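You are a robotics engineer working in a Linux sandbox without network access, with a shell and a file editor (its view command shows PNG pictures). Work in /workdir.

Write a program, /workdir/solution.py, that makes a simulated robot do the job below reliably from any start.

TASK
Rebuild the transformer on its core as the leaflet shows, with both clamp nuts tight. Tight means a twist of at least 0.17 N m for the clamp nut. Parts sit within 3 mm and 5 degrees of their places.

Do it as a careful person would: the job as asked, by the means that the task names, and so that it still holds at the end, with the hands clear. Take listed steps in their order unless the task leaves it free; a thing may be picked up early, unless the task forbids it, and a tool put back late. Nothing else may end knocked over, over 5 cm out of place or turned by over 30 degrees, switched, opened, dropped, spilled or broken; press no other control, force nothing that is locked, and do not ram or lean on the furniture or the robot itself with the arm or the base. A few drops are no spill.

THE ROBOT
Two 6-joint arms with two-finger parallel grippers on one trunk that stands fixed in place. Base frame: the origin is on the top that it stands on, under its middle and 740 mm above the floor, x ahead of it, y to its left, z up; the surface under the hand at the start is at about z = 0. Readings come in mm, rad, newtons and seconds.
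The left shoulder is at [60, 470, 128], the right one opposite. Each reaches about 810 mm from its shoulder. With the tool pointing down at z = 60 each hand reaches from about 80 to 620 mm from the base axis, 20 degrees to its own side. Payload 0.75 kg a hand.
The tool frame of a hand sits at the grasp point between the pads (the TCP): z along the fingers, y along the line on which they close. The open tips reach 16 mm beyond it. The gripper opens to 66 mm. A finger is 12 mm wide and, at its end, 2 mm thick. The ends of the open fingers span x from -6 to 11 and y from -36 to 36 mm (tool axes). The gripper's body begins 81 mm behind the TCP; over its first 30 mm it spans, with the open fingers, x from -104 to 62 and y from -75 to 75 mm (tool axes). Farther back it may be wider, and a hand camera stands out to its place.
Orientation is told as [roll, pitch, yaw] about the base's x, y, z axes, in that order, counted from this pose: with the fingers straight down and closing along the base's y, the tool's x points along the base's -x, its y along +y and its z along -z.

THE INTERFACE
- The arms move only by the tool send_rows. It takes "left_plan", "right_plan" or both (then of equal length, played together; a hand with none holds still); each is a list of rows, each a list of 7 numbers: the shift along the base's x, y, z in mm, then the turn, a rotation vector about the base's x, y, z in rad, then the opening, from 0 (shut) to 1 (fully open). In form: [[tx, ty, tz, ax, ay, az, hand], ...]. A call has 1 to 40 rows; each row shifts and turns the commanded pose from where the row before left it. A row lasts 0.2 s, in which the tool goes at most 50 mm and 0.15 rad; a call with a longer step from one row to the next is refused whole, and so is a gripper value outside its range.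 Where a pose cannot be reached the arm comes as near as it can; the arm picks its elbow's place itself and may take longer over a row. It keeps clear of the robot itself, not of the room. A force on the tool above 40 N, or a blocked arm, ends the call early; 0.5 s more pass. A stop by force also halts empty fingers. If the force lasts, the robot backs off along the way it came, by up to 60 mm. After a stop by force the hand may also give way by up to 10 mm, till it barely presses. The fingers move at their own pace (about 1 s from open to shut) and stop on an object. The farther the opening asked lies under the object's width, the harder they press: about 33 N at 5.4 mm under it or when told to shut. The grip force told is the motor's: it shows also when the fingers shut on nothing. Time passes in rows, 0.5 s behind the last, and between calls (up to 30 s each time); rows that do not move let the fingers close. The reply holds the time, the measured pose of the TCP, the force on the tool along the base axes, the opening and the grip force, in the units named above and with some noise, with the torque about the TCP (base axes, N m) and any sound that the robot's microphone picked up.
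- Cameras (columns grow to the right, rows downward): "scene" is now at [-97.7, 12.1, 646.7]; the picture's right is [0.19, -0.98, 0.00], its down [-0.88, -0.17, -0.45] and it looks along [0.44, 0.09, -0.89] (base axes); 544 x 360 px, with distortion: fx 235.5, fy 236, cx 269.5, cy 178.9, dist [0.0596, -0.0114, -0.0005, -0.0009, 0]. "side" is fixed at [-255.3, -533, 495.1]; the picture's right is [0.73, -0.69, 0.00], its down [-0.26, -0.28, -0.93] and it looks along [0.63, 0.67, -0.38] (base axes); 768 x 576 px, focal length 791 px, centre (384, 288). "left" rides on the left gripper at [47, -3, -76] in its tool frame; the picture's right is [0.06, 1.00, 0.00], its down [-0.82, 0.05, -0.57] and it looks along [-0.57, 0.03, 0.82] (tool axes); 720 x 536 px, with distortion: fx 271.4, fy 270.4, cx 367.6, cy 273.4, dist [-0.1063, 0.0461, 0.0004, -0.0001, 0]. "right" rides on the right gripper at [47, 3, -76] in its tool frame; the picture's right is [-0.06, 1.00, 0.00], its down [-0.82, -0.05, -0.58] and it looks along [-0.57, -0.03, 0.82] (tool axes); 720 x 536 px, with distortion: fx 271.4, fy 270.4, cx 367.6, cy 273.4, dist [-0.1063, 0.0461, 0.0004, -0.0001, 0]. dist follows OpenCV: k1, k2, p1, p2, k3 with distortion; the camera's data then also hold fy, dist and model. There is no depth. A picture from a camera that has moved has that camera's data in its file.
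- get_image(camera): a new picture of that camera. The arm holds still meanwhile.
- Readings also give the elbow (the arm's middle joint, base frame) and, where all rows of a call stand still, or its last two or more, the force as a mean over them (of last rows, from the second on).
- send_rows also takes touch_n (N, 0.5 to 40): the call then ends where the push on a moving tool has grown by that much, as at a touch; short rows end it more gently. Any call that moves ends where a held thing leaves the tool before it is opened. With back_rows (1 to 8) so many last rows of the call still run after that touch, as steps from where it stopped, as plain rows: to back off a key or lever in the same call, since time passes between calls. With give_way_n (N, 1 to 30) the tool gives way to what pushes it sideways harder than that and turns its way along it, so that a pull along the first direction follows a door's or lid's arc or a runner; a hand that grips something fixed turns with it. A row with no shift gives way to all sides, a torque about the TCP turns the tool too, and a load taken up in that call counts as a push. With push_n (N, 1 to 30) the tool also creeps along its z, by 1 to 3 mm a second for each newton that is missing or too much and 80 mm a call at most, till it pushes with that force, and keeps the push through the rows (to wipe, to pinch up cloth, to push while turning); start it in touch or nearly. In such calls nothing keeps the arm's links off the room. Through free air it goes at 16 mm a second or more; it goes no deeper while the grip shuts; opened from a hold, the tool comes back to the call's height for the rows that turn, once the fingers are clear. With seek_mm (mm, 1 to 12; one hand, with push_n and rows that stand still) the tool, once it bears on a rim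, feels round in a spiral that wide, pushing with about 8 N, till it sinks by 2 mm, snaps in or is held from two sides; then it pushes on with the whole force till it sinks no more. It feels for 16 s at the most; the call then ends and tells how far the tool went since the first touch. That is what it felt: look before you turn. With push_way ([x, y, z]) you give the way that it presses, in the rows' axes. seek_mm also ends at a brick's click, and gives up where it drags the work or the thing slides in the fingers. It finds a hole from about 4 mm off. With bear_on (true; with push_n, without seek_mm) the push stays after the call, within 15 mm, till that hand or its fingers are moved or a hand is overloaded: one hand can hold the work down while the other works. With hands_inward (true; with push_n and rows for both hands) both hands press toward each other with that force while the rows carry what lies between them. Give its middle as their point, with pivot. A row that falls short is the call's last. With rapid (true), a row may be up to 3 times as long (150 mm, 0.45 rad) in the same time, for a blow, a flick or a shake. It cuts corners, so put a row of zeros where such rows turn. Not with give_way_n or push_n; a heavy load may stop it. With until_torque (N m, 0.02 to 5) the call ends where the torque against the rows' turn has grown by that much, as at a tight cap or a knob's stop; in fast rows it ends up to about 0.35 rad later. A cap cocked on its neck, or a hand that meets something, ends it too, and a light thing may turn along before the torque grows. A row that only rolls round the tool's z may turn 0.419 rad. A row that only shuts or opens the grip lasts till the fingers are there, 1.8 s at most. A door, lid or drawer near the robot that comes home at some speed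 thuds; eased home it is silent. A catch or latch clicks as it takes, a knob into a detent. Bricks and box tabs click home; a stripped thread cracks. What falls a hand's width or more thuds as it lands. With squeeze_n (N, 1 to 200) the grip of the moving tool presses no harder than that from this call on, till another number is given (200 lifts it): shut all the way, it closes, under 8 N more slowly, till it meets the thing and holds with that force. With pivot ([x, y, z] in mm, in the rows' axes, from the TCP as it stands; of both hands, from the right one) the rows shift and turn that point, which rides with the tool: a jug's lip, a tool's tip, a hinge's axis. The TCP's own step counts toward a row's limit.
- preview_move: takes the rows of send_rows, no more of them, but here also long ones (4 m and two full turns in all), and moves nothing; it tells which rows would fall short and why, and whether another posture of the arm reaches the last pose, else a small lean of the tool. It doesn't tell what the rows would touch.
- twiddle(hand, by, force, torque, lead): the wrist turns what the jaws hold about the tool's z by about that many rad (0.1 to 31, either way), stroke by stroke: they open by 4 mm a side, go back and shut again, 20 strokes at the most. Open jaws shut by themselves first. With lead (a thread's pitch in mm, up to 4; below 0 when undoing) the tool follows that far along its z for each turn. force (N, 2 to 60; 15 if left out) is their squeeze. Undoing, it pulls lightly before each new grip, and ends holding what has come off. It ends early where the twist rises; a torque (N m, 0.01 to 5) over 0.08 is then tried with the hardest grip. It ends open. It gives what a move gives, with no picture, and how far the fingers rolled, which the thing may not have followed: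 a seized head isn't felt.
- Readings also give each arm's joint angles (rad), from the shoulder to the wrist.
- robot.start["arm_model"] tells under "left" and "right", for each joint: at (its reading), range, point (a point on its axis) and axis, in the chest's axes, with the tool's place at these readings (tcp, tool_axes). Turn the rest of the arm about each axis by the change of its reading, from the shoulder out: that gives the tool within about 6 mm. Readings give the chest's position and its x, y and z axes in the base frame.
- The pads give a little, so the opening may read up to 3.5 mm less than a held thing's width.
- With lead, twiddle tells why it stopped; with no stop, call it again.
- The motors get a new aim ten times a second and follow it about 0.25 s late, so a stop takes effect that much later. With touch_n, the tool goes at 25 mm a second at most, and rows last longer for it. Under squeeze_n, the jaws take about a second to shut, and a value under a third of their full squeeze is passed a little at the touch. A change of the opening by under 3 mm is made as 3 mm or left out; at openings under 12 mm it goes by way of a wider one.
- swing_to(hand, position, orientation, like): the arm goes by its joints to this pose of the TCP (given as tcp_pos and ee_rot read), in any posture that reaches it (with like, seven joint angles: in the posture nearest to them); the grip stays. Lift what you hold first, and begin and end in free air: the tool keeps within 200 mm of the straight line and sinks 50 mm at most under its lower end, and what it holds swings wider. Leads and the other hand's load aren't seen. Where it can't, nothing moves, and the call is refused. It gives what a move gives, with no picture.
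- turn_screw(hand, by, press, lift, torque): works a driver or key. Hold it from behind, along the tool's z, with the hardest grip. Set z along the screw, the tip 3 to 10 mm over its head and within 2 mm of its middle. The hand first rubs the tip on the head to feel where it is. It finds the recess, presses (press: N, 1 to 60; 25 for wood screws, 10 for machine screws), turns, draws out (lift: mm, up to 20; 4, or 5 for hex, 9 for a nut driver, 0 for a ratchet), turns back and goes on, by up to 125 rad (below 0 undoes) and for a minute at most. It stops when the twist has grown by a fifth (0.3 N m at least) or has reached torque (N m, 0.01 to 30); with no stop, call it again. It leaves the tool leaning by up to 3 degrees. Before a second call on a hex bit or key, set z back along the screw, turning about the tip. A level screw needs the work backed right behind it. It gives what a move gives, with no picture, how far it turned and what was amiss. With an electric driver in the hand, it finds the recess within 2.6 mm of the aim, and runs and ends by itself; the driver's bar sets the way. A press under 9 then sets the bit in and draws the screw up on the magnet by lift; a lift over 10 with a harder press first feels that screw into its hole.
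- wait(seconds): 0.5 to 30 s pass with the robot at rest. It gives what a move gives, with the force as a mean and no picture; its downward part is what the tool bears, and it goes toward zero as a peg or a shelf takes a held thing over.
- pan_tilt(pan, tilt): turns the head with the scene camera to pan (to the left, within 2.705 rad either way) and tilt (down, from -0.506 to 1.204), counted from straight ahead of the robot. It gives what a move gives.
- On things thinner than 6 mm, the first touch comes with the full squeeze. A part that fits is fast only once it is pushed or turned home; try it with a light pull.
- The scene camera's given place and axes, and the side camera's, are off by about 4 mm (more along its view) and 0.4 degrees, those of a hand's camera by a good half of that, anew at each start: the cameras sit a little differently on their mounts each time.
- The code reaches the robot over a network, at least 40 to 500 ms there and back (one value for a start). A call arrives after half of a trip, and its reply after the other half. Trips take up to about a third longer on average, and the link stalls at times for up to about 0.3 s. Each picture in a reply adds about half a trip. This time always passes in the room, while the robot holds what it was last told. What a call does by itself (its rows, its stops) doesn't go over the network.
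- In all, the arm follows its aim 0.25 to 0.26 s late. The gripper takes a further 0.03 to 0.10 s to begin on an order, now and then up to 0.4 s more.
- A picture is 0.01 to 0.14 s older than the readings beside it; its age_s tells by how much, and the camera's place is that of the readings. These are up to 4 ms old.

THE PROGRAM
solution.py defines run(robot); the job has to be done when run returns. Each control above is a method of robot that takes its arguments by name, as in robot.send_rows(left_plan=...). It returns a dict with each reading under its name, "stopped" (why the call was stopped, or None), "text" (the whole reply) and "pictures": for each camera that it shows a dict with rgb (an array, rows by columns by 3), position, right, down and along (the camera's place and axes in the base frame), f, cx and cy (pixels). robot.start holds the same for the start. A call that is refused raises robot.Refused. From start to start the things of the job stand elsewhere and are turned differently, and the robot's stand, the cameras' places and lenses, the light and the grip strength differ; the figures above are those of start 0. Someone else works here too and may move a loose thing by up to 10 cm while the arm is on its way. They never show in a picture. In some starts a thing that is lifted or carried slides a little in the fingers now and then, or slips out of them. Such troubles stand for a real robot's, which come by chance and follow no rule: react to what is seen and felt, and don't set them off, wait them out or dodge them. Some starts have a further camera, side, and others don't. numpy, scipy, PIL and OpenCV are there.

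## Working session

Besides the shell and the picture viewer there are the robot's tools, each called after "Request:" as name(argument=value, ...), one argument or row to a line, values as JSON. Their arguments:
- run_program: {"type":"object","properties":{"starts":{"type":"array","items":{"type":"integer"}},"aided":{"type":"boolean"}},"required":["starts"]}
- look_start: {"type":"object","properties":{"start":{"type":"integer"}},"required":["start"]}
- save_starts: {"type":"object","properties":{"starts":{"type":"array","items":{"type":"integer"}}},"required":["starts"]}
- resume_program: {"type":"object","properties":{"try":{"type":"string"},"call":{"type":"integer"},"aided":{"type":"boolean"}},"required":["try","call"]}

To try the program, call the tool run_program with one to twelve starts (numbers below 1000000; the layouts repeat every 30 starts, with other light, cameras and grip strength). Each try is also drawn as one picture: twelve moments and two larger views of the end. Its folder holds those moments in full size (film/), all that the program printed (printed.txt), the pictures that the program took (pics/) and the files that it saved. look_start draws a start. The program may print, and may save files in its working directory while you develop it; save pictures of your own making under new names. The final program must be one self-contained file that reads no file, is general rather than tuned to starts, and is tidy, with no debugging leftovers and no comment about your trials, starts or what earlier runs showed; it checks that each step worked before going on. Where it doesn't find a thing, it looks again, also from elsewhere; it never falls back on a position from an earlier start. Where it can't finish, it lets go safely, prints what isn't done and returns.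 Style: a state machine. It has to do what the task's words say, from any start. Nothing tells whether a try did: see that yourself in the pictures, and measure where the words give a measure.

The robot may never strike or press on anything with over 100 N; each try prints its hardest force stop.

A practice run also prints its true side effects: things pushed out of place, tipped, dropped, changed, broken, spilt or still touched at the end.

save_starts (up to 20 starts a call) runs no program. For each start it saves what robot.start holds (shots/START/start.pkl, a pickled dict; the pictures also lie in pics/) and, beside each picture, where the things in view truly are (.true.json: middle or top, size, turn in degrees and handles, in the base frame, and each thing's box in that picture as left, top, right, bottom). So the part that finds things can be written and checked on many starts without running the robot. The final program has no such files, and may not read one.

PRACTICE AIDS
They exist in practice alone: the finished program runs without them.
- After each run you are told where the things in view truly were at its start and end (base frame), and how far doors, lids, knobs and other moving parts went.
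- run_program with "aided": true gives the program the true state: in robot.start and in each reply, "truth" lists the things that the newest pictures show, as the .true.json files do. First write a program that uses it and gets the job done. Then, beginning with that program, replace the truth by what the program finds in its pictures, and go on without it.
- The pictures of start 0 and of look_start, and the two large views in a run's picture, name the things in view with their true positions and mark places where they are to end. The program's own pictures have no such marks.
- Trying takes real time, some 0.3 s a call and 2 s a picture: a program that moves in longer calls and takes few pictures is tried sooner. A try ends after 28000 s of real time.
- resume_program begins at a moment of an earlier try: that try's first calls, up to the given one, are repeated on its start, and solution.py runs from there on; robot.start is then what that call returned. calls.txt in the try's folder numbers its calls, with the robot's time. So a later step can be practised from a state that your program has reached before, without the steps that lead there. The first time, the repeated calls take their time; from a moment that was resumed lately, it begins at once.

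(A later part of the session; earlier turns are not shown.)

```bash
cd /workdir && ls && wc -l src/*.py && cat src/e_arm.py
```

```text
pics
runs
shots
solution.py
src
src_v1
src_v2
src_v3
src_v4
start0
tools
view
  103 src/a_geometry.py
  225 src/b_shapes.py
  213 src/c_fit.py
  120 src/c_zfind.py
   63 src/d_chain.py
  283 src/e_arm.py
  173 src/f_world.py
  206 src/g_plan.py
  550 src/h_job.py
 1936 total
class Trouble(Exception):
    """A step didn't work."""


class Belief:
    """A Kalman filter over the arms' calibration errors and the places of the things on the table."""

    def __init__(self):
        self.mean, self.covariance = np.zeros(0), np.zeros((0, 0))

    def add(self, values, sigmas):
        index = np.arange(len(values)) + len(self.mean)
        self.mean = np.pad(self.mean, (0, len(values)))
        self.covariance = np.pad(self.covariance, (0, len(values)))
        self.reset(index, values, sigmas)
        return index

    def reset(self, index, values, sigmas):
        self.mean[index] = values
        self.covariance[index] = self.covariance[:, index] = 0
        self.covariance[index, index] = np.square(sigmas)

    def derive(self, index, values, sigmas, source, slopes):
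        """Start variables afresh whose errors also follow, by these slopes, those of the source variables."""
        self.reset(index, values, sigmas)
        shared = slopes @ self.covariance[source]
        self.covariance[index] += shared
        self.covariance[:, index] += shared.T
        self.covariance[np.ix_(index, index)] += shared[:, source] @ slopes.T

    def loosen(self, index, sigmas):
        self.covariance[index, index] += np.square(sigmas)

    def spread(self, index, twists, noise):
        """Six twists that span what the given variables and the noise leave open."""
        S = twists.T @ self.covariance[np.ix_(index, index)] @ twists + noise.T @ noise
        return np.linalg.cholesky(S).T

    def update(self, index, twists, free, fit):
        """Take in a Fit that was made along the twists of spread."""
        gain = self.covariance[:, index] @ twists @ np.linalg.inv(free)
        change = gain @ fit.amounts
        self.mean += change
        self.covariance -= gain @ (np.eye(6) - np.linalg.inv(fit.information)) @ gain.T
        self.covariance += np.diag((0.03 * change) ** 2)


JOINT_ERRORS = np.array([25, 12, 20, 45, 35, 30]) / 1000
MOUNT_ERRORS = (2.2, 2.2, 3.0, 0.25, 0.25, 0.25)
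PICTURE_NOISE = (0.4, 0.4, 0.4, 0.12, 0.12, 0.12)
READING_WEIGHTS = 1 / np.array([0.08] * 3 + [0.0006] * 9)
ROW_TURN = 0.13
TRIM_LIMIT = np.array([20, 50, 60, 25, 45, 40]) / 1000
LEAST_STRETCH, EASY_STRETCH, FULL_STRETCH = 200, 555, 597       # from the shoulder to the wrist
EASY_MOMENT, MOST_MOMENT = 10.8, 11.4       # N m that the shoulder has to lift
MOST_OVERHANG = 95                          # a wall may stand close beside the robot
SHOULDER_STIFFNESS = 180000                 # N mm for each rad
FINE_JOINTS = [0, 1, 4]                     # waist, shoulder and wrist pitch


class Arm:
    """One arm with its camera. Poses are true ones: the calibration errors are taken out."""

    def __init__(self, robot, side, belief):
        start = robot.start
        self.robot, self.side, self.belief = robot, side, belief
        self.chain = Chain(start["arm_model"][side], np.array(start["chest position"]))
        self.index = belief.add(np.zeros(12), [*JOINT_ERRORS, *np.ones(6)])
        self.way = np.zeros(6)              # the way each joint last turned, against its friction
        self.free_trim = np.zeros(6)        # the trim with nothing in the hand
        self.grip = 1.0
        self.width = None                   # of the thing that it holds
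        self.calibrated = False
        self.read(start)
        self.aim = pose(self.chain.forward(self.q + self.lag(self.q))[:3, 3], DOWN)
        self.given_mount = inverse(self.chain.forward(self.q)) @ View(start["pictures"][side]).camera

    def read(self, reply):
        """Blend the coarse joint angles with the finer reading of the tool's pose."""
        get = lambda name: np.array(reply[f"{self.side}_{name}"], float)
        q = np.delete(get("joint angles"), 2)
        told = pose(get("tcp_pos"), Rotation.from_euler("xyz", get("ee_rot")).as_matrix() @ DOWN)
        rows = np.vstack([self.chain.jacobian(q), np.eye(6)]) * READING_WEIGHTS[:, None]
        error = np.r_[difference(told, self.chain.forward(q)), np.zeros(6)] * READING_WEIGHTS
        self.q = q + np.linalg.lstsq(rows, error, rcond=None)[0]
        self.opening, self.reply = float(get("opening")), reply
        self.push, self.twist = get("force")[2], -get("wrist_torque") @ told[:3, 2]

    @property
    def offsets(self):
        return self.belief.mean[self.index[:6]]

    @property
    def tool(self):
        return self.chain.forward(self.q + self.offsets)

    @property
    def mount(self):
        return self.given_mount @ screw(self.belief.mean[self.index[6:]] @ freedoms(np.eye(4), MOUNT_ERRORS))

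    @property
    def camera(self):
        return self.tool @ self.mount

    def joints_for(self, T):
        return self.chain.solve(T) - self.offsets

    @property
    def camera_twists(self):
        """How each calibration error moves the camera."""
        return np.vstack([self.chain.twists(self.q + self.offsets), freedoms(self.camera, MOUNT_ERRORS)])

    def stretch(self, T):
        return norm(self.chain.wrist(T) - self.chain.shoulder)

    def overhang(self, T):
        """How far the back of the upper arm swings out sideways beyond the shoulder."""
        if norm((self.chain.wrist(T) - self.chain.shoulder)[:2]) > 330:
            return 0.0
        waist, shoulder = self.chain.solve(T)[:2]
        return (25 - 300 * math.sin(shoulder)) * math.sin(waist) + 20 * math.cos(waist)

    def strain(self, T, weight=0.0):
        """Zero for an easy pose, about one at the end of the arm's reach or strength, infinite beyond."""
        wrist, tool = self.chain.wrist(T) - self.chain.shoulder, T[:3, 3] - self.chain.shoulder
        stretch, moment = norm(wrist), (13.2 * norm(wrist[:2]) + (3.4 + weight) * norm(tool[:2])) / 1000
        if not LEAST_STRETCH < stretch < FULL_STRETCH or moment > MOST_MOMENT or self.overhang(T) > MOST_OVERHANG:
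            return math.inf
        q = self.joints_for(T)
        if (q < self.chain.range[:, 0] + 0.15).any() or (q > self.chain.range[:, 1] - 0.15).any() or q[4] < 0.4:
            return math.inf
        return ((max(0, stretch - EASY_STRETCH) / (FULL_STRETCH - EASY_STRETCH)) ** 2
                + (max(0, moment - EASY_MOMENT) / (MOST_MOMENT - EASY_MOMENT)) ** 2 + 0.01 * q[5] ** 2)

    def within_reach(self, T):
        """The pose, leaned about the TCP if the arm is too short for it or has no room behind it."""
        axis = unit(np.cross(T[:3, 3] - self.chain.shoulder, UP))
        while lean_of(T) < 1.2:
            outward = int(self.stretch(T) > FULL_STRETCH) - int(self.overhang(T) > MOST_OVERHANG)
            if not outward:
                break
            T = pose(T[:3, 3], rotation(0.01 * outward * axis) @ T[:3, :3])
        return T

    def view(self):
        view = View(self.robot.get_image(camera=self.side)["pictures"][self.side])
        view.camera = self.camera
        return view

    def lag(self, q):
        """How far each joint's aim has to lead it, against gravity and friction."""
        reach = norm((self.chain.wrist(self.chain.forward(q)) - self.chain.shoulder)[:2])
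        sag = np.array([0, 3.3 - reach / 26, -3 - reach / 37, 0, 0, 0])
        friction = np.array([1.5, reach / 40, 6, 1.5, 2.5, 1.5])
        return (sag + self.way * friction) / 1000

    @property
    def trim(self):
        """How much more the aim leads the joints now than lag expects."""
        return np.clip(self.chain.solve(self.aim) - self.q - self.lag(self.q), -TRIM_LIMIT, TRIM_LIMIT)

    def send(self, aims, rest=1, row_turn=0.149, **options):
        """Command these poses in turn, and rest for some rows. Gives True at the stop that the options ask for."""
        rows = []
        for last, aim in zip([self.aim, *aims], aims):
            step = difference(aim, last)
            count = math.ceil(max(norm(step[:3]) / 49, norm(step[3:]) / row_turn, 1))
            rows += [step / count] * count
        rows += [np.zeros(6)] * rest
        for k in range(0, len(rows), 40):
            plan = [[*map(float, row), self.grip] for row in rows[k:k + 40]]
            self.read(self.robot.send_rows(**{f"{self.side}_plan": plan}, **options))
            self.aim = reduce(stepped, rows[k:k + 40], self.aim)
            stopped = self.reply["stopped"] or ""
            if stopped or "out of reach" in self.reply["text"]:
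                self.way[:] = 0
                self.aim = self.chain.forward(self.q + self.lag(self.q))
            if self.width and ("left the tool" in stopped or self.opening < self.width - 4.5):
                self.width = None
                raise Trouble("the part slipped out of the fingers")
            if "grew" in stopped:
                return True
            if stopped:
                raise Trouble(f"the {self.side} hand met something")
        return False

    def follow(self, path):
        """Go through joint postures, taking up each joint's play where it turns back."""
        trim, aims = self.trim, []
        for last, q in zip([self.q, *path], path):
            self.way = np.where(abs(q - last) > 0.001, np.sign(q - last), self.way)
            aims.append(self.chain.forward(q + self.lag(q) + trim))
        self.send(aims)

    def line(self, start, goal, pace):
        """Poses from one to another, swinging round the shoulder; the wrist rolls within its range."""
        ends, centre = [], self.chain.shoulder * (1, 1, 0)
        for T in (start, goal):
            lean = np.cross(-UP, T[:3, 2])
            lean = unit(lean) * math.acos(np.clip(-T[2, 2], -1, 1))
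            yaw = yaw_of(rotation(-lean) @ T[:3, :3] @ DOWN)
            x, y, z = T[:3, 3] - centre
            bearing = math.atan2(*(self.chain.wrist(T) - centre)[1::-1])
            ends.append(np.r_[math.hypot(x, y), z, math.atan2(y, x), lean[:2], bearing + wrap(yaw - bearing)])
        a, b = ends
        length = math.hypot(*(b - a)[:2], (b - a)[2] * max(a[0], b[0]))
        count = math.ceil(max(length / pace, norm(b[3:] - a[3:]) / ROW_TURN, 1))
        return [self.within_reach(tool_pose(centre + (r * math.cos(w), r * math.sin(w), z), yaw, lean))
                for r, z, w, *lean, yaw in np.linspace(a, b, count + 1)[1:]]

    def move(self, *goals, pace=30):
        """Go through the goals, with a halt at each corner."""
        poses = []
        for start, goal in zip([self.tool, *goals], goals):
            poses += poses[-1:] + self.line(start, goal, pace)
        self.follow([self.joints_for(T) for T in poses])

    def relax(self):
        """Stop pressing on anything."""
        self.way[:] = 0
        self.send([self.chain.forward(self.q + self.lag(self.q) + self.free_trim)])

    @property
    def rolled(self):
        """The angle of the wrist's last joint, counted about the tool's z."""
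        return self.q[5] * np.sign(self.chain.axes[5] @ self.chain.tool[:3, 2])

    def roll(self, angle, pace=0.4, rest=2, **options):
        angles = np.linspace(0, angle, math.ceil(abs(angle) / pace) + 1)[1:]
        return self.send([self.aim @ flat_pose(0, 0, part) for part in angles], rest, 0.41, **options)

    def nudge(self, goal, point, tolerance, height_tolerance=1.2, tries=14):
        """Bring a point in the tool's frame to its goal, with one joint for each direction."""
        for attempt in range(tries):
            here = apply(self.tool, point)
            twists = self.chain.twists(self.q + self.offsets)[FINE_JOINTS]
            J = (twists[:, :3] + np.cross(twists[:, 3:], here)).T
            turns = np.linalg.solve(J, apply(goal, point) - here)
            across, down, outward = turns * norm(J, axis=0)
            slack = tolerance * (1 + attempt / tries)
            wanted = np.array([abs(across) > slack, abs(down) > height_tolerance, abs(outward) > slack])
            if not wanted.any():
                return True
            q = self.q.copy()
            q[FINE_JOINTS] += turns * wanted * (0.8, 0.6, 0.8)
            self.follow([q])
        return False

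    def dip(self, depth):
        """Lower the tool by the shoulder alone, which leaves it in line; gives how far it sank."""
        before = self.tool[2, 3]
        step = np.eye(6)[1] * depth / norm((self.tool[:3, 3] - self.chain.shoulder)[:2])
        self.follow([self.q + step * share for share in (0.5, 1)])
        return before - self.tool[2, 3]

    def sink(self, remaining, steer=lambda: None):
        """Lower the hand in small steps till nothing remains or it rests on something."""
        backlog = 0.0
        while remaining() > 0 and backlog < (4 if self.push > 5 else 8):
            steer()
            backlog = max(0.0, backlog + 2.2 - 1.15 * self.dip(2.2))

    def press(self, force):
        """Bear down by the shoulder alone, which doesn't make the fingertips skid."""
        reach = norm((self.tool[:3, 3] - self.chain.shoulder)[:2])
        for _ in range(7):
            if self.push > force - 2:
                break
            turn = np.eye(6)[1] * min(force - self.push, 10) * reach / SHOULDER_STIFFNESS
            self.send([self.chain.forward(self.chain.solve(self.aim) + share * turn) for share in (0.5, 1)], 3)

    def open(self, width):
        self.grip, self.width = width / 66, None
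        self.send([], 2)

    def close(self, width):
        """Shut the fingers; gives True if they hold a thing of this width."""
        self.grip, self.free_trim = 0.0, self.trim
        self.send([], 2)
        self.width = width if -3.5 < self.opening - width < 2 else None
        return self.width is not None
```

```bash
cd /workdir && sed -n 1,420p src/h_job.py
```

```text
# ---------------------------------------------------------------- the job

class State(Enum):
    SURVEY = auto()
    SEARCH = auto()
    PLAN = auto()
    CALIBRATE = auto()
    IDENTIFY = auto()
    TAKE = auto()
    SLIDE = auto()
    SET_DOWN = auto()
    CARRY = auto()
    ALIGN = auto()
    INSERT = auto()
    RUN_NUT = auto()
    TIGHTEN = auto()
    CHECK = auto()
    RECOVER = auto()
    FINISH = auto()
    END = auto()


TAKEN_ERRORS = (1.5, 0.8, 2, 1, 2.5, 1)     # of a part's place in the fingers: before it has been seen there,
KEPT_ERRORS = (0.4, 0.4, 2, 0.5, 1.5, 0.5)  # since then,
SLID_ERRORS = (4, 0.8, 5, 1, 7, 1)          # and if it has slid
SEATED_ERRORS = (1.5, 1.5, 1.2, 1, 1, 1.5)
ON_STUD_ERRORS = (0.5, 0.5, 3, 0, 0, 0)
SEARCH_PLACES = [(420, 100), (420, -100), (450, 280), (450, -280), (200, 130), (200, -130), (600, 100), (600, -100),
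                 (280, 400), (280, -400)]
ENTRY_OFFSETS = [(0, 0), (0, 0), (1, 0), (-1, 0), (0, 1), (0, -1), (0, 0)]
MOST_TROUBLES = 25
ROLL_LIMIT, PITCH = 2.8, 1.0
PRESSED_FROM, PRESSED_TO = rad(72), rad(17)     # the closing line's angles to the bar with both fingertips on it
BAR_PUSH, PRESSED_TURN = 18, rad(95)
SNUG_TWIST, TIGHT_TWIST, WRIST_FRICTION = 0.145, 0.17, 0.01


def top_of(thing):
    return LEG_TOP if thing.kind == "core" else thing.shape.height


class Job:
    """The state machine: each state is a method that gives the next state."""

    def __init__(self, robot):
        self.world = World(robot)
        self.planner = Planner(self.world)
        self.state = State.SURVEY
        self.trip = None
        self.core_seen = None               # the core's pose as the working arm last had it
        self.nut_height = None
        self.troubles = 0
        self.misses = 0                     # times that the part in hand has not gone on
        self.searched = 0                   # places looked at for what is missing

    def run(self):
        while self.state is not State.END:
            self.advance()
        self.report()

    def advance(self):
        try:
            self.state = getattr(self, self.state.name.lower())()
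        except (Trouble, self.world.robot.Refused) as trouble:
            print(f"{self.state.name}: {trouble}")
            self.troubles += 1
            self.state = State.RECOVER if self.troubles < MOST_TROUBLES + 5 else State.END

    def open_seats(self):
        return [seat for seat in SEATS if all(part.seat != seat for part in self.world.parts)]

    def nuts_on(self):
        return [part for part in self.world.parts if part.kind == "nut" and part.seat]

    # ------------------------------------------------------------ ways through the air

    def travel(self, arm, goal):
        """Up, across and down to a pose, by the lowest way that keeps clear of everything."""
        load = self.world.load(arm)
        cloud, hand = self.world.obstacles([load]), hand_shape(round(max(arm.opening, 66 * arm.grip)))

        def gap(T):
            if not load:
                return hand.clearance(T, cloud)
            held = T @ load.riding
            return min(hand.clearance(T, cloud), load.shape.clearance(held, cloud), load.shape.lowest(held))

        here, routes = arm.tool, []
        levels = ((65, 0), (110, 0), (165, 0), (205, 0), (205, 0.25), (240, 0.25))
        for z, inward in levels[2 if self.world.missing() else 0:]:
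            up, over = (arm.within_reach(at_height(T, max(z, T[2, 3]))) for T in (here, goal))
            drawn = [shifted(T, inward * (arm.chain.shoulder - T[:3, 3]) * (1, 1, 0)) for T in (up, over)]
            corners = [up, *drawn, over] if inward else [up, over]
            routes.append((-min(gap(T) for a, b in zip(corners, corners[1:]) for T in arm.line(a, b, 20)), corners))
            if routes[-1][0] < -20:
                break
        corners = cheapest(routes)[1]
        corners = [T for T, end in zip(corners, [here, *[None] * (len(corners) - 2), goal])
                   if end is None or abs(T[2, 3] - end[2, 3]) > 3]
        arm.move(*corners, goal)

    def make_room(self, arm):
        """Park all arms but this one."""
        for other in self.world.arms:
            goal = tool_pose((330, 0.96 * other.chain.shoulder[1], 230), 0)
            if other is not arm and norm(other.tool[:3, 3] - goal[:3, 3]) > 40:
                self.travel(other, goal)

    def look_from(self, arm, point, back, z, turn=0.0):
        """Take the hand, turned away from the line to its shoulder, to where it sees a point from so far back."""
        centre = arm.chain.shoulder[:2]
        yaw = math.atan2(*(point[:2] - centre)[::-1]) + turn
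        way = point[:2] - back * np.array([math.cos(yaw), math.sin(yaw)]) - centre
        arm.grip = 1.0
        self.make_room(arm)
        goal = tool_pose((*centre + unit(way) * np.clip(norm(way), 220, 525), z), yaw)
        cloud = self.world.obstacles()
        while hand_shape(66).clearance(arm.within_reach(goal), cloud) < 15 and goal[2, 3] < 240:
            goal = shifted(goal, 15 * UP)
        self.travel(arm, goal)
        return arm.view()

    def nearest_arm(self, point):
        return min(self.world.arms, key=lambda arm: norm(point[:2] - arm.chain.shoulder[:2]))

    # ------------------------------------------------------------ finding and planning

    def survey(self):
        self.make_room(None)
        self.world.survey_from_head()
        return State.PLAN

    def search(self):
        """Look for what is missing with a hand's camera: where it was last, on the core, then all over the table."""
        world = self.world
        places = [world.missing()[0].pose[:2, 3], world.core.pose[:2, 3], *np.array(SEARCH_PLACES)]
        if self.searched >= len(places):
            return State.FINISH
        place = places[self.searched]
        arm = self.nearest_arm(place)
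        view = self.look_from(arm, place, 70, 200)
        if self.searched == 1 and world.core.found:
            self.search_seat(arm, view)
        world.survey_from_hand(arm, view)
        self.searched += 1
        return State.PLAN

    def search_seat(self, arm, view):
        """A missing part may have dropped into the seat that it was meant for."""
        seat = self.open_seats()[0]
        part = next((thing for thing in self.world.missing() if thing.kind == seat.kind), None)
        if part:
            self.locate(arm, self.world.core, view=view)
            errors = (3, 3, (seat.entry - seat.z) / 4 + 2, 4, 4, 0 if part.kind == "nut" else 5)
            T, part.lie = self.core_seen @ flat_pose(seat.x, 0, 0, seat.z), part.kind
            seen = self.world.sight_near(arm, view, part, T, freedoms(T, errors), 0.5)
            if seen is not None:
                part.carrier, part.riding = self.world.core, inverse(self.core_seen) @ seen
                part.found, part.fallen = True, False
                self.judge(part, seat)

    def plan(self):
        world, planner, seats = self.world, self.planner, self.open_seats()
        missing = [thing.kind for thing in world.missing()]
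        slack = [nut for nut in self.nuts_on() if (self.is_high(nut) if seats else not nut.tight)]
        self.misses, self.searched = 0, self.searched if missing else 0
        if self.trip and world.load(self.trip.arm):
            arm, part, grasp = self.trip[1:4]
            self.trip = planner.relay(part, arm, takes=[(0, arm, grasp)]) or self.trip._replace(seat=None, target=None)
            return State.FINISH if self.trip.target is None or self.troubles > MOST_TROUBLES else State.SET_DOWN
        if self.troubles >= MOST_TROUBLES or not (seats or slack):
            return State.FINISH
        if missing and (self.searched < 6 or "core" in missing or seats[0].kind in missing):
            return State.SEARCH
        if not all(arm.calibrated for arm in world.arms):
            return State.CALIBRATE
        if any(part.found and part.fallen for part in world.parts):
            return State.IDENTIFY
        misplaced = planner.misfit(world.core, [world.core.pose])[0] > MOST_MISFIT
        self.trip = planner.slide_trip(world.core) if misplaced else None
        self.trip = self.trip or (planner.nut_trip(slack[0]) if slack else planner.next_trip(seats[0]))
        return State.TAKE if self.trip else State.FINISH

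    def calibrate(self):
        """Look at a large thing with the wrist turned this way and that, to learn an arm's errors."""
        world = self.world
        arm = [arm for arm in world.arms if not arm.calibrated][-1]
        marks = [thing for thing in world.loose() if thing.found and thing.kind not in ("shunt", "nut")]
        marks.sort(key=lambda t: max(norm((t.pose[:3, 3] - arm.chain.shoulder)[:2]), 500) - 170 * (t is world.core))
        good = 0
        for back, z, turn in ((50, 180, 0), (30, 165, 1.5), (30, 165, -1.5), (130, 165, 0)):
            view = self.look_from(arm, marks[0].pose[:3, 3], back, z, turn)
            near = [mark for mark in marks if norm(mark.pose[:2, 3] - arm.tool[:2, 3]) < 200][:2]
            good += any([world.sight(arm, view, mark) is not None for mark in near])
        if good < 3:
            marks[0].lose()
            raise Trouble(f"the {marks[0].kind} isn't where it was")
        arm.calibrated = True
        return State.PLAN

    def identify(self):
        """See from three sides which way up a part has fallen."""
        part = next(part for part in self.world.parts if part.found and part.fallen)
        arm, place, guesses = self.nearest_arm(part.pose[:3, 3]), part.pose[:3, 3], None
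        for back, turn in ((0, 0), (35, 1.4), (35, -1.4)):
            guesses = self.world.weigh_lies(arm, self.look_from(arm, place, back, 75, turn), part, guesses)
            place = guesses[0][2][:3, 3]
        merit, lie, T = guesses[0]
        if merit < 3 * GOOD_FIT[part.kind]:
            part.lose(fallen=True)
            raise Trouble(f"the {part.kind} can't be made out")
        part.lay((*T[:2, 3], yaw_of(T)), (1.5, 1.5, 0.04), arm.index, arm.camera_twists)
        part.lie, part.fallen, part.inspected = lie, False, True
        return State.PLAN

    # ------------------------------------------------------------ taking and bringing nearer

    def locate(self, arm, thing, errors=SEATED_ERRORS, view=None):
        """A close look at a thing that rests on the table or on the core."""
        world, view = self.world, view or arm.view()
        if thing is world.core:
            seen = self.core_seen = world.sight_core(arm, view)
        elif thing.carrier:
            expected = self.locate(arm, world.core, view=view) @ thing.riding
            seen = world.sight_near(arm, view, thing, expected, freedoms(expected, errors))
            if seen is not None:
                thing.riding = inverse(self.core_seen) @ seen
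        else:
            seen = world.sight(arm, view, thing)
        if seen is None:
            thing.lose()
            raise Trouble(f"the {thing.kind} isn't where it was")
        return seen

    def pinch(self, arm, thing, goal, point, tolerance):
        """Bring the open fingers to their goal round a thing, and shut them."""
        arm.nudge(goal, point, tolerance, 1.1)
        if norm(apply(goal, point) - apply(arm.tool, point)) > 4 or not arm.close(self.trip.grasp.width):
            if not thing.carrier:
                thing.lose(fallen=True)
            raise Trouble(f"the fingers don't get hold of the {thing.kind}")

    def take(self):
        _, arm, thing, grasp, _, seat, sliding = self.trip
        self.make_room(arm)
        planned = thing.pose
        above = top_of(thing) - apply(grasp.pose, (0, 0, TIP))[2]
        over = lambda T, z: shifted(T @ grasp.pose, z * UP)
        arm.grip = grasp.opening / 66
        self.travel(arm, over(planned, above + 50))
        first = self.locate(arm, thing)
        change = difference(first, planned)
        was_inspected, thing.inspected = thing.inspected, True
        if not was_inspected and (norm(change[:2]) > 6 or abs(change[5]) > 0.2):
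            return State.PLAN
        arm.move(over(first, above + 10))
        seen = self.locate(arm, thing)
        if norm(difference(seen, first)[:2]) > 3.5:
            thing.stir(10)
            raise Trouble(f"the {thing.kind} has moved")
        for _ in range(3):
            arm.move(over(seen, above + 4))
            if norm(apply(arm.tool, PAD)[:2] - apply(over(seen, 0), PAD)[:2]) < 2:
                break
        arm.move(over(seen, 3))
        thing.stir()
        self.pinch(arm, thing, over(seen, 0), PAD, 0.6 if seat else 1.2)
        thing.doubts = 0
        if sliding:
            return State.SLIDE
        thing.carrier, thing.riding, thing.inspected = arm, inverse(grasp.pose), False
        if thing.seat:
            return State.RUN_NUT
        return State.CARRY if seat else State.SET_DOWN

    def leave(self, arm, thing, T):
        """Let go of a thing that stands on the table at about this pose. A tipped one falls over."""
        arm.relax()
        thing.lay((*T[:2, 3], yaw_of(T)), (2.5, 2.5, 0.05), arm.index[:6], arm.camera_twists[:6])
        thing.inspected = True
        if T[2, 2] < 0.9:
            arm.open(self.trip.grasp.width + 7)
            arm.move(arm.tool @ pose((0, 0, -30)), pace=8)
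            thing.lose(fallen=True)
        else:
            arm.open(self.trip.grasp.opening)
        arm.move(shifted(arm.tool, (top_of(thing) + 15) * UP))

    def slide(self):
        """Drag a thing that is too heavy to be lifted where it stands."""
        arm, thing, grasp, target = self.trip[1:5]
        goal = at_height(target @ grasp.pose, arm.tool[2, 3])
        thing.found = False
        for _ in range(10):
            error = difference(goal, arm.tool)
            if norm(error[:2]) < 5 and abs(error[5]) < 0.07:
                break
            arm.move(goal, pace=8)
        self.leave(arm, thing, arm.tool @ inverse(grasp.pose))
        self.locate(arm, thing)
        return State.PLAN

    def set_down(self):
        arm, part, target = self.trip.arm, self.trip.thing, self.trip.target
        over = lambda z: shifted(target, z * UP) @ inverse(part.riding)
        height = lambda: part.shape.lowest(part.pose)
        self.travel(arm, over(30))
        self.look_in_hand(arm, arm.view())
        arm.move(over(12))
        arm.move(over(2))
        arm.sink(lambda: height() + 1.5)
        if height() > 6:
            self.look_in_hand(arm, arm.view())
        if height() > 6:
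            raise Trouble(f"the {part.kind} doesn't get down to the table")
        self.leave(arm, part, part.pose)
        return State.PLAN if part.found else State.SURVEY

    # ------------------------------------------------------------ fitting

    def look_in_hand(self, arm, view):
        """See how the part sits in the fingers. It has slid only if that fits clearly better, and never upward."""
        part = self.world.load(arm)
        fit, slid = (self.world.fit_near(arm, view, part, part.pose, freedoms(arm.tool @ pose(PAD), errors))
                     for errors in (KEPT_ERRORS if part.inspected else TAKEN_ERRORS, SLID_ERRORS))
        if slid.score > max(fit.score + 0.1, 0.55) and slid.pose[2, 3] < part.pose[2, 3] + 1:
            fit = slid
        if fit.score > 0.45:
            part.riding, part.inspected = inverse(arm.tool) @ fit.pose, True

    def look_at_work(self, arm):
        """The core and the part in the hand, from one picture."""
        view = arm.view()
        self.locate(arm, self.world.core, view=view)
        self.look_in_hand(arm, view)

    def on_core(self, part):
        return inverse(self.core_seen) @ part.pose

    def over_seat(self, z):
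        """The tool's pose that holds the part in line with its seat, with its underside at this height."""
        return self.core_seen @ at_height(self.trip.target, z) @ inverse(self.trip.thing.riding)

    def carry(self):
        _, arm, part, grasp, _, seat, _ = self.trip
        fitting = self.planner.fitting(arm, inverse(part.riding), grasp.opening, seat, self.world.obstacles([part]))
        if not fitting:
            raise Trouble(f"the {part.kind} can't be brought over its seat")
        self.trip = self.trip._replace(target=fitting[1])
        self.core_seen = self.world.core.pose
        self.travel(arm, self.over_seat(max(seat.entry + 26, STUD_TOP + 14)))
        self.look_at_work(arm)
        arm.move(self.over_seat(seat.entry + 14))
        return State.ALIGN

    def centre(self, tolerance, offset=(0, 0)):
        """Bring the part in line with its seat, at whatever height it is."""
        arm, part = self.trip.arm, self.trip.thing
        goal = shifted(self.over_seat(self.on_core(part)[2, 3]), self.core_seen[:3, :2] @ offset)
        arm.nudge(goal, part.riding[:3, 3], tolerance, math.inf, 8)

    def align(self):
        arm, part, seat = self.trip.arm, self.trip.thing, self.trip.seat
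        self.look_at_work(arm)
        arm.move(self.over_seat(seat.entry + 7))
        arm.nudge(self.over_seat(seat.entry + 4), part.riding[:3, 3], 0.6)
        self.look_at_work(arm)
        return State.INSERT

    def insert(self):
        arm, part, seat = self.trip.arm, self.trip.thing, self.trip.seat
        height = lambda: self.on_core(part)[2, 3]
        self.world.core.stir()
        arm.sink(lambda: height() - max(seat.entry - 3.5, seat.z + 0.3),
                 lambda: height() > seat.entry + 0.8 and self.centre(0.4, ENTRY_OFFSETS[self.misses]))
        if part.kind == "nut":
            self.look_at_work(arm)
            if self.judge(part, seat):
                return State.RUN_NUT
        if part.kind == "nut" or height() > max(seat.entry - 2.5, seat.z + 2):
            self.misses += 1
            if self.misses == len(ENTRY_OFFSETS):
                raise Trouble(f"the {part.kind} doesn't go on")
            print(f"the {part.kind} rests on the rim")
            arm.relax()
            arm.move(shifted(arm.tool, (seat.entry + 9 - height()) * UP))
            return State.ALIGN
        for _ in range(10):
            if height() < seat.z + 2:
                break
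            arm.move(self.over_seat(max(height() - 10, seat.z)))
        arm.sink(lambda: height() - seat.z - 0.3)
        if height() > seat.z + 3:
            self.look_at_work(arm)
        if height() > seat.z + 3:
            raise Trouble(f"the {part.kind} sticks {height() - seat.z:.0f} mm over its seat")
        arm.relax()
        if part.kind in ("shunt", "yoke"):
            self.centre(0.6)
        return self.let_go(self.trip.target)

    def let_go(self, riding):
        arm, part, grasp = self.trip[1:4]
        part.carrier, part.riding = self.world.core, riding
        self.world.core.stir()
        arm.open(grasp.opening)
        arm.move(at_height(arm.tool, riding[2, 3] + TIP + 45))
        return State.CHECK

    def judge(self, part, seat):
        """Count a part as seated if it lies well within what is allowed; a nut has only to be on its stud."""
        T = part.riding if part.carrier is self.world.core else self.on_core(part)
        offset, height, turn = norm(T[:2, 3] - (seat.x, 0)), T[2, 3] - seat.z, wrap(yaw_of(T), math.pi)
        if part.kind == "nut":
            seated = offset < 1.5 and T[2, 3] < STUD_TOP - 1.2
        else:
            seated = offset < 2.1 and abs(height) < 2.4 and math.hypot(turn, lean_of(T)) < rad(4)
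        part.seat = seat if seated else None
        if seated and part.carrier is self.world.core:
            part.riding = flat_pose(*T[:2, 3], yaw_of(T), T[2, 3] if part.kind == "nut" else seat.z)
```

```bash
cd /workdir && sed -n 420,560p src/h_job.py; cat tools/hook.py; cat solution.py
```

```text
            part.riding = flat_pose(*T[:2, 3], yaw_of(T), T[2, 3] if part.kind == "nut" else seat.z)
        return seated

    def check(self):
        """See that the part lies in its seat; one that doesn't will be taken up again."""
        arm, part, seat = self.trip.arm, self.trip.thing, self.trip.seat
        self.locate(arm, part, ON_STUD_ERRORS if part.seat else SEATED_ERRORS)
        if not self.judge(part, seat):
            raise Trouble(f"the {part.kind} doesn't lie in its seat")
        return State.PLAN

    # ------------------------------------------------------------ the nuts

    def is_high(self, nut):
        return nut.riding[2, 3] > nut.seat.z + 1.5

    def on_stud(self):
        return pose((self.trip.seat.x, 0, self.nut_height))

    def regrip(self, arm, nut, roll, tips):
        """Let go of the nut, roll the wrist above it, and take it again with the fingertips so far over the bar."""
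        def around(T, z):
            upright = tool_pose((0, 0, 0), yaw_of(arm.tool @ pose(axes=DOWN)))
            return shifted(upright, T[:3, 3] + z * UP - apply(upright, GRIP_POINT))

        rolled = arm.rolled + roll
        arm.relax()
        nut.carrier, nut.riding = self.world.core, self.on_stud()
        self.world.core.stir(0.5)
        arm.open(44)
        arm.move(around(self.core_seen @ nut.riding, 18))
        arm.roll(rolled - arm.rolled)
        seen = self.locate(arm, nut, ON_STUD_ERRORS)
        self.nut_height += 0.7 * (nut.riding[2, 3] - self.nut_height)
        arm.move(around(seen, tips + 2.5))
        self.pinch(arm, nut, around(seen, tips), GRIP_POINT, 0.5)
        nut.carrier, nut.riding = arm, inverse(arm.tool) @ seen

    def run_nut(self):
        """Turn the nut down stroke by stroke. The first one stops just short of the bar, which it would tilt."""
        arm, nut, seat = self.trip.arm, self.trip.thing, self.trip.seat
        alone = bool(self.open_seats())
        self.nut_height = self.on_core(nut)[2, 3]
        for _ in range(16):
            left = (self.nut_height - seat.z - 0.2) * 2 * math.pi / PITCH
            room, start = ROLL_LIMIT - arm.rolled, arm.rolled
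            stopped = min(room, left) > 0.1 and arm.roll(min(room, left), until_torque=0.1)
            self.nut_height -= (arm.rolled - start) * PITCH / (2 * math.pi)
            if left < room or stopped and self.nut_height < seat.z + 1.5:
                arm.relax()
                return self.let_go(self.on_stud()) if alone else State.TIGHTEN
            self.regrip(arm, nut, -ROLL_LIMIT - arm.rolled, 3.3)
        raise Trouble("the nut doesn't run down")

    def is_centred(self, arm):
        """Where the pads slip on a nut, the hand wanders off its middle."""
        return abs(apply(inverse(arm.tool), (self.core_seen @ self.on_stud())[:3, 3])[0] - GRIP_POINT[0]) < 2.5

    def turn_to(self, arm, nut, twist):
        """Turn the nut on in short strokes till it has resisted three of them with this twist."""
        resisted = 0
        for stroke in range(50):
            if stroke == 0 or arm.rolled > ROLL_LIMIT - 0.2 or not self.is_centred(arm):
                self.regrip(arm, nut, -1.5 - arm.rolled, 3.3)
            arm.roll(0.2, pace=0.1, rest=4)
            resisted += arm.twist - WRIST_FRICTION > twist
            if resisted == 3:
                return
        raise Trouble(f"the nut doesn't hold {twist} N m")

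    def turn_pressed(self, arm, nut):
        """Turn the nut on while the fingertips hold the bar down and so take the load off it. Gives the angle."""
        closing = yaw_of(inverse(self.core_seen) @ arm.tool) + QUARTER
        self.regrip(arm, nut, wrap(closing - PRESSED_FROM + arm.rolled, QUARTER) - arm.rolled, 0.8)
        arm.press(BAR_PUSH)
        start = arm.rolled
        for _ in range(5):
            if self.is_centred(arm):
                arm.roll((PRESSED_FROM - PRESSED_TO) / 5, pace=0.1, rest=3)
        return arm.rolled - start

    def tighten(self):
        """A weak grip barely gives the twist that is asked for, so some pressed strokes add to it."""
        arm, nut = self.trip.arm, self.trip.thing
        self.turn_to(arm, nut, SNUG_TWIST)
        turned = 0
        for _ in range(4):
            if turned < PRESSED_TURN:
                turned += self.turn_pressed(arm, nut)
        self.turn_to(arm, nut, TIGHT_TWIST)
        nut.tight = True
        arm.relax()
        return self.let_go(self.on_stud())

    # ------------------------------------------------------------ troubles and the end

    def recover(self):
        """Take the hands straight up. A part that is still held goes along, but for a nut on its stud."""
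        for arm in self.world.arms:
            part = self.world.load(arm)
            if part and part.seat:
                part.carrier, part.riding = self.world.core, self.on_stud()
            elif part and not arm.width:
                part.lose(fallen=True)
            if arm.tool[2, 3] < 170:
                arm.relax()
                if not self.world.load(arm):
                    arm.open(min(66, max(arm.opening + 6, self.trip.grasp.opening if self.trip else 0)))
                arm.move(at_height(arm.tool, 190))
        self.world.core.stir()
        return State.SURVEY

    def finish(self):
        """Lower whatever is still held till it rests, let go, and take the hands clear."""
        for arm in self.world.arms:
            part = self.world.load(arm)
            if part:
                with suppress(Trouble):
                    arm.sink(lambda: part.shape.lowest(part.pose) + 1.5)
                self.leave(arm, part, part.pose)
        self.make_room(None)
        return State.END

    def report(self):
        undone = [f"the {seat.kind} isn't fitted" for seat in self.open_seats()]
        undone += ["a nut isn't tight" for nut in self.nuts_on() if not nut.tight]
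        print("Not done: " + "; ".join(undone) if undone else "Done: all parts are seated and both nuts are tight.")


def run(robot):
    Job(robot).run()
"""Development wrapper: logs, overlays and checkpoints round the job."""
import lib,time
from lib import *
np.set_printoptions(suppress=True,linewidth=200,precision=2)
import builtins
DEV=[]
def print(*a,**k):
    if not DEV:DEV.append(open('dev.txt','w'))
    builtins.print(*a,file=DEV[0],flush=True)
def both(*a,**k):
    print('!!',*a);builtins.print('c%d'%G['robot'].n,*a)
lib.print=both
K=np.array([1,1,1,57.3,57.3,57.3])
G=dict(n=0,robot=None,job=None,t0=time.time())
NAME={id(s):k for k,s in SHAPES.items()}
_search=lib.search
def search(view,shape,T,free,others=(),attached=(),**k):
    f=_search(view,shape,T,free,others,attached,**k);G['n']+=1
    name=NAME.get(id(shape)) or [k for k,s in SHAPES.items() if s.edges.shape==shape.edges.shape and s.solids[0][1]==shape.solids[0][1]+0] or 'fingers'
    if not isinstance(name,str):name=name[0]
    cv2.imwrite('v%03d_%s.jpg'%(G['n'],name.replace(' ','')),draw(view,[f]))
    pickle.dump((G['n'],G['robot'].n,name,view.camera,T,free,[(NAME.get(id(s),s),P) for s,P in others],[(NAME.get(id(s),s),P) for s,P in attached],f.pose,f.score),G['fits']);G['fits'].flush()
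    print('    v%03d c%d %s s%.2f n%d chi%.0f'%(G['n'],G['robot'].n,name,f.score,f.count,f.amounts@f.amounts),(difference(f.pose,T)*K).round(1))
    return f
lib.search=search
def wrapm(cls,name,after):
    fn=getattr(cls,name)
    def w(self,*a,**k):
        n=G['robot'].n;r=fn(self,*a,**k);after(self,r,G['robot'].n-n,*a,**k);return r
    setattr(cls,name,w)
F=lambda a:np.round(a.reply[a.side+'_force']).astype(int)
wrapm(Arm,'move',lambda a,r,n,*g,**k:print('    move',g[-1][:3,3].round().astype(int),'err',(difference(g[-1],a.tool)*K).round(1),'F',F(a),[e for e in extra(a.reply) if 'so far' not in e] or ''))
wrapm(Arm,'nudge',lambda a,r,n,g,p,*x,**k:print('    nudge',r,n,'calls',(apply(g,p)-apply(a.tool,p)).round(2),(difference(g,a.tool)*K)[3:].round(1)))
def tr(a):
    t=a.reply.get('truth') or []
    return ' '.join('%s %d/%d/%d'%(x['name'][-3:],x['centre'][2],x['yaw'],x['tilt']) for x in t if x['name'][-3:] in('nut','ore','bar') and x['centre'][2]>20)
wrapm(Job,'regrip',lambda j,r,n,a,nut,*x:print('    nut on core',j.on_core(nut)[:3,3].round(2)))
def off(a):
    j=G['job'];p=j.world.load(a)
    return (difference(j.on_core(p),j.trip.target)*K).round(1) if p and j.trip.seat and j.trip.target is not None else a.tool[:3,3].round(1)
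wrapm(Arm,'dip',lambda a,r,n,d:print('    dip %.1f'%r,off(a),'F',F(a)))
wrapm(Arm,'roll',lambda a,r,n,*x,**k:print('    roll',np.round(x,2),'STOP' if r else '','at %.2f'%a.rolled,a.tool[:3,3].round(1),'F',F(a),'tw %.2f lead %.3f'%(a.twist,abs(a.chain.solve(a.aim)[5]-a.q[5])),tr(a),'op',a.opening,[e for e in extra(a.reply) if 'so far' not in e and 'stopped in' not in e] or ''))
wrapm(Arm,'press',lambda a,r,n,f:print('    press',n,'calls',a.tool[:3,3].round(1),'F',F(a),'lead',((a.chain.solve(a.aim)-a.q)*1000).round(),'tilt',np.degrees(a.tool[2,:2]).round(1)))
wrapm(Arm,'close',lambda a,r,n,w:print('    closed',r,a.opening,a.reply[a.side+'_finger_force']))
wrapm(Job,'look_at_work',lambda j,r,n,a:print('    part vs seat',off(a)))
wrapm(Job,'judge',lambda j,r,n,p,s:print('    judge',p.kind,r,(difference(p.riding if p.carrier is j.world.core else j.on_core(p),flat_pose(s.x,0,0,s.z))*K)[:3].round(1)))
wrapm(World,'weigh_lies',lambda w,r,n,*a:print('    lies',[(round(m,2),l,T[:3,3].round(1).tolist(),round(np.degrees(yaw_of(T)))) for m,l,T in r]))
def quick(job):
    def run_nut(self):
        _, arm, nut, _, _, seat, _ = self.trip
        self.nut_height = self.on_core(nut)[2, 3]
        arm.roll(ROLL_LIMIT-arm.rolled,until_torque=0.1);self.regrip(arm,nut,-ROLL_LIMIT-arm.rolled,3.3);arm.roll(2.8,until_torque=0.1);nut.tight=True;arm.relax()
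        return self.let_go(self.on_stud())
    Job.run_nut=run_nut;Job.is_high=lambda s,n:False;lib.MOST_TROUBLES=6
def attach(job,robot):
    job.world.robot=robot
    for a in job.world.arms:a.robot=robot
def drive(robot,resume=None,until=None,patch=None):
    robot=G['robot']=Log(robot);G['fits']=open('fits.pkl','wb')
    if resume:
        job,robot.n=pickle.load(open('/workdir/runs/%s.pkl'%resume,'rb'));attach(job,robot)
        for t in (job.world.leaflet,job.world.core,*job.world.parts):t.__dict__.pop('shape',0);t.__dict__.setdefault('lie',t.kind);t.__dict__.setdefault('fallen',False);t.__dict__.setdefault('tight',False)
        for a in job.world.arms:a.read(robot.start);a.__dict__.setdefault('free_trim',np.zeros(6))
    else: job=Job(robot)
    G['job']=job
    if patch:patch(job)
    while job.state is not State.END and not (until and until(job)):
        t=job.trip
        if job.state.name not in('PLAN',):
            attach(job,None)
            st=job.world.stand;pickle.dump((job,robot.n),open('ck%d_%s.pkl'%(robot.n,job.state.name),'wb'));attach(job,robot)
        print('==',job.state.name,'call',robot.n,'%.0fs'%(time.time()-G['t0']),'t=%.0f'%max(a.reply['t'] for a in job.world.arms),(t.arm.side,t.thing.lie,'slide'*t.sliding,t.thing.pose[:2,3].round(),'lean %.0f'%np.degrees(lean_of(t.grasp.pose)),'seat' if t.seat else t.target[:2,3].round(),'%.1f'%t.cost) if job.state.name=='TAKE' else '')
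        job.advance()
    job.report();builtins.print('real %.0f s'%(time.time()-G['t0']))
    return job
def nyaw(j):
    arm=j.trip.arm;S=j.core_seen@pose((j.trip.seat.x,0,104));T=arm.reply.get('truth') or []
    ny=[t['yaw'] for t in T if 'nut' in t['name'] and norm(np.array(t['centre'])-S[:3,3])<25];c=[t['yaw'] for t in T if 'core' in t['name']]
    return (ny[0]-c[0]+720)%360 if ny and c else -1
def wander(j):
    return apply(inverse(j.trip.arm.tool),(j.core_seen@j.on_stud())[:3,3])[0]-GRIP_POINT[0]
_roll=Arm.roll;G['rolls']=[]
def roll(a,*x,**k):
    j=G['job'];r0=a.rolled;y0=nyaw(j) if j.state.name=='TIGHTEN' else 0;r=_roll(a,*x,**k)
    if j.state.name=='TIGHTEN' and k.get('pace'):G['rolls'].append('%d:%.2f'%(nyaw(j),a.twist)+('S%.0f'%np.degrees(a.rolled-r0) if r else ''))
    return r
Arm.roll=roll
def stroke(j,r,n,a,nut,*x):
    print('  STROKE',a.side,'sq%.0f'%a.reply[a.side+'_finger_force'],x or 'pressed',' '.join(G['rolls']),'w%.1f'%wander(j),'z%.1f'%apply(inverse(j.core_seen),apply(a.tool,GRIP_POINT))[2],'%d calls'%n);G['rolls'].clear()
wrapm(Job,'turn_to',stroke)
wrapm(Job,'turn_pressed',stroke)
import sys; sys.path.insert(0,'/workdir/tools')
from hook import *
S=dict(weak=None,test=False)
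_send=Arm.send
def send(a,*x,**k):
    j=G['job']
    if j.state.name=='RUN_NUT' and S['weak'] is None and a.width:S['weak']=a.reply[a.side+'_finger_force']>30
    if S['weak']:k['squeeze_n']=21 if j.state.name=='TIGHTEN' and not S['test'] else 200
    return _send(a,*x,**k)
Arm.send=send
_t=Job.tighten
def tighten(j):
    if not S['test']:return _t(j)
    arm,nut=j.trip.arm,j.trip.thing
    print('  FULL GRIP TEST');j.turn_to(arm,nut,0.24);nut.tight=True;arm.relax();return j.let_go(j.on_stud())
Job.tighten=tighten
_p=Job.plan
def plan(j):
    if S['weak'] and not S['test'] and not j.open_seats() and all(n.tight for n in j.nuts_on()):
        S['test']=True
        for n in j.nuts_on():n.tight=False
    return _p(j)
Job.plan=plan
def run(robot):
    drive(robot)
```

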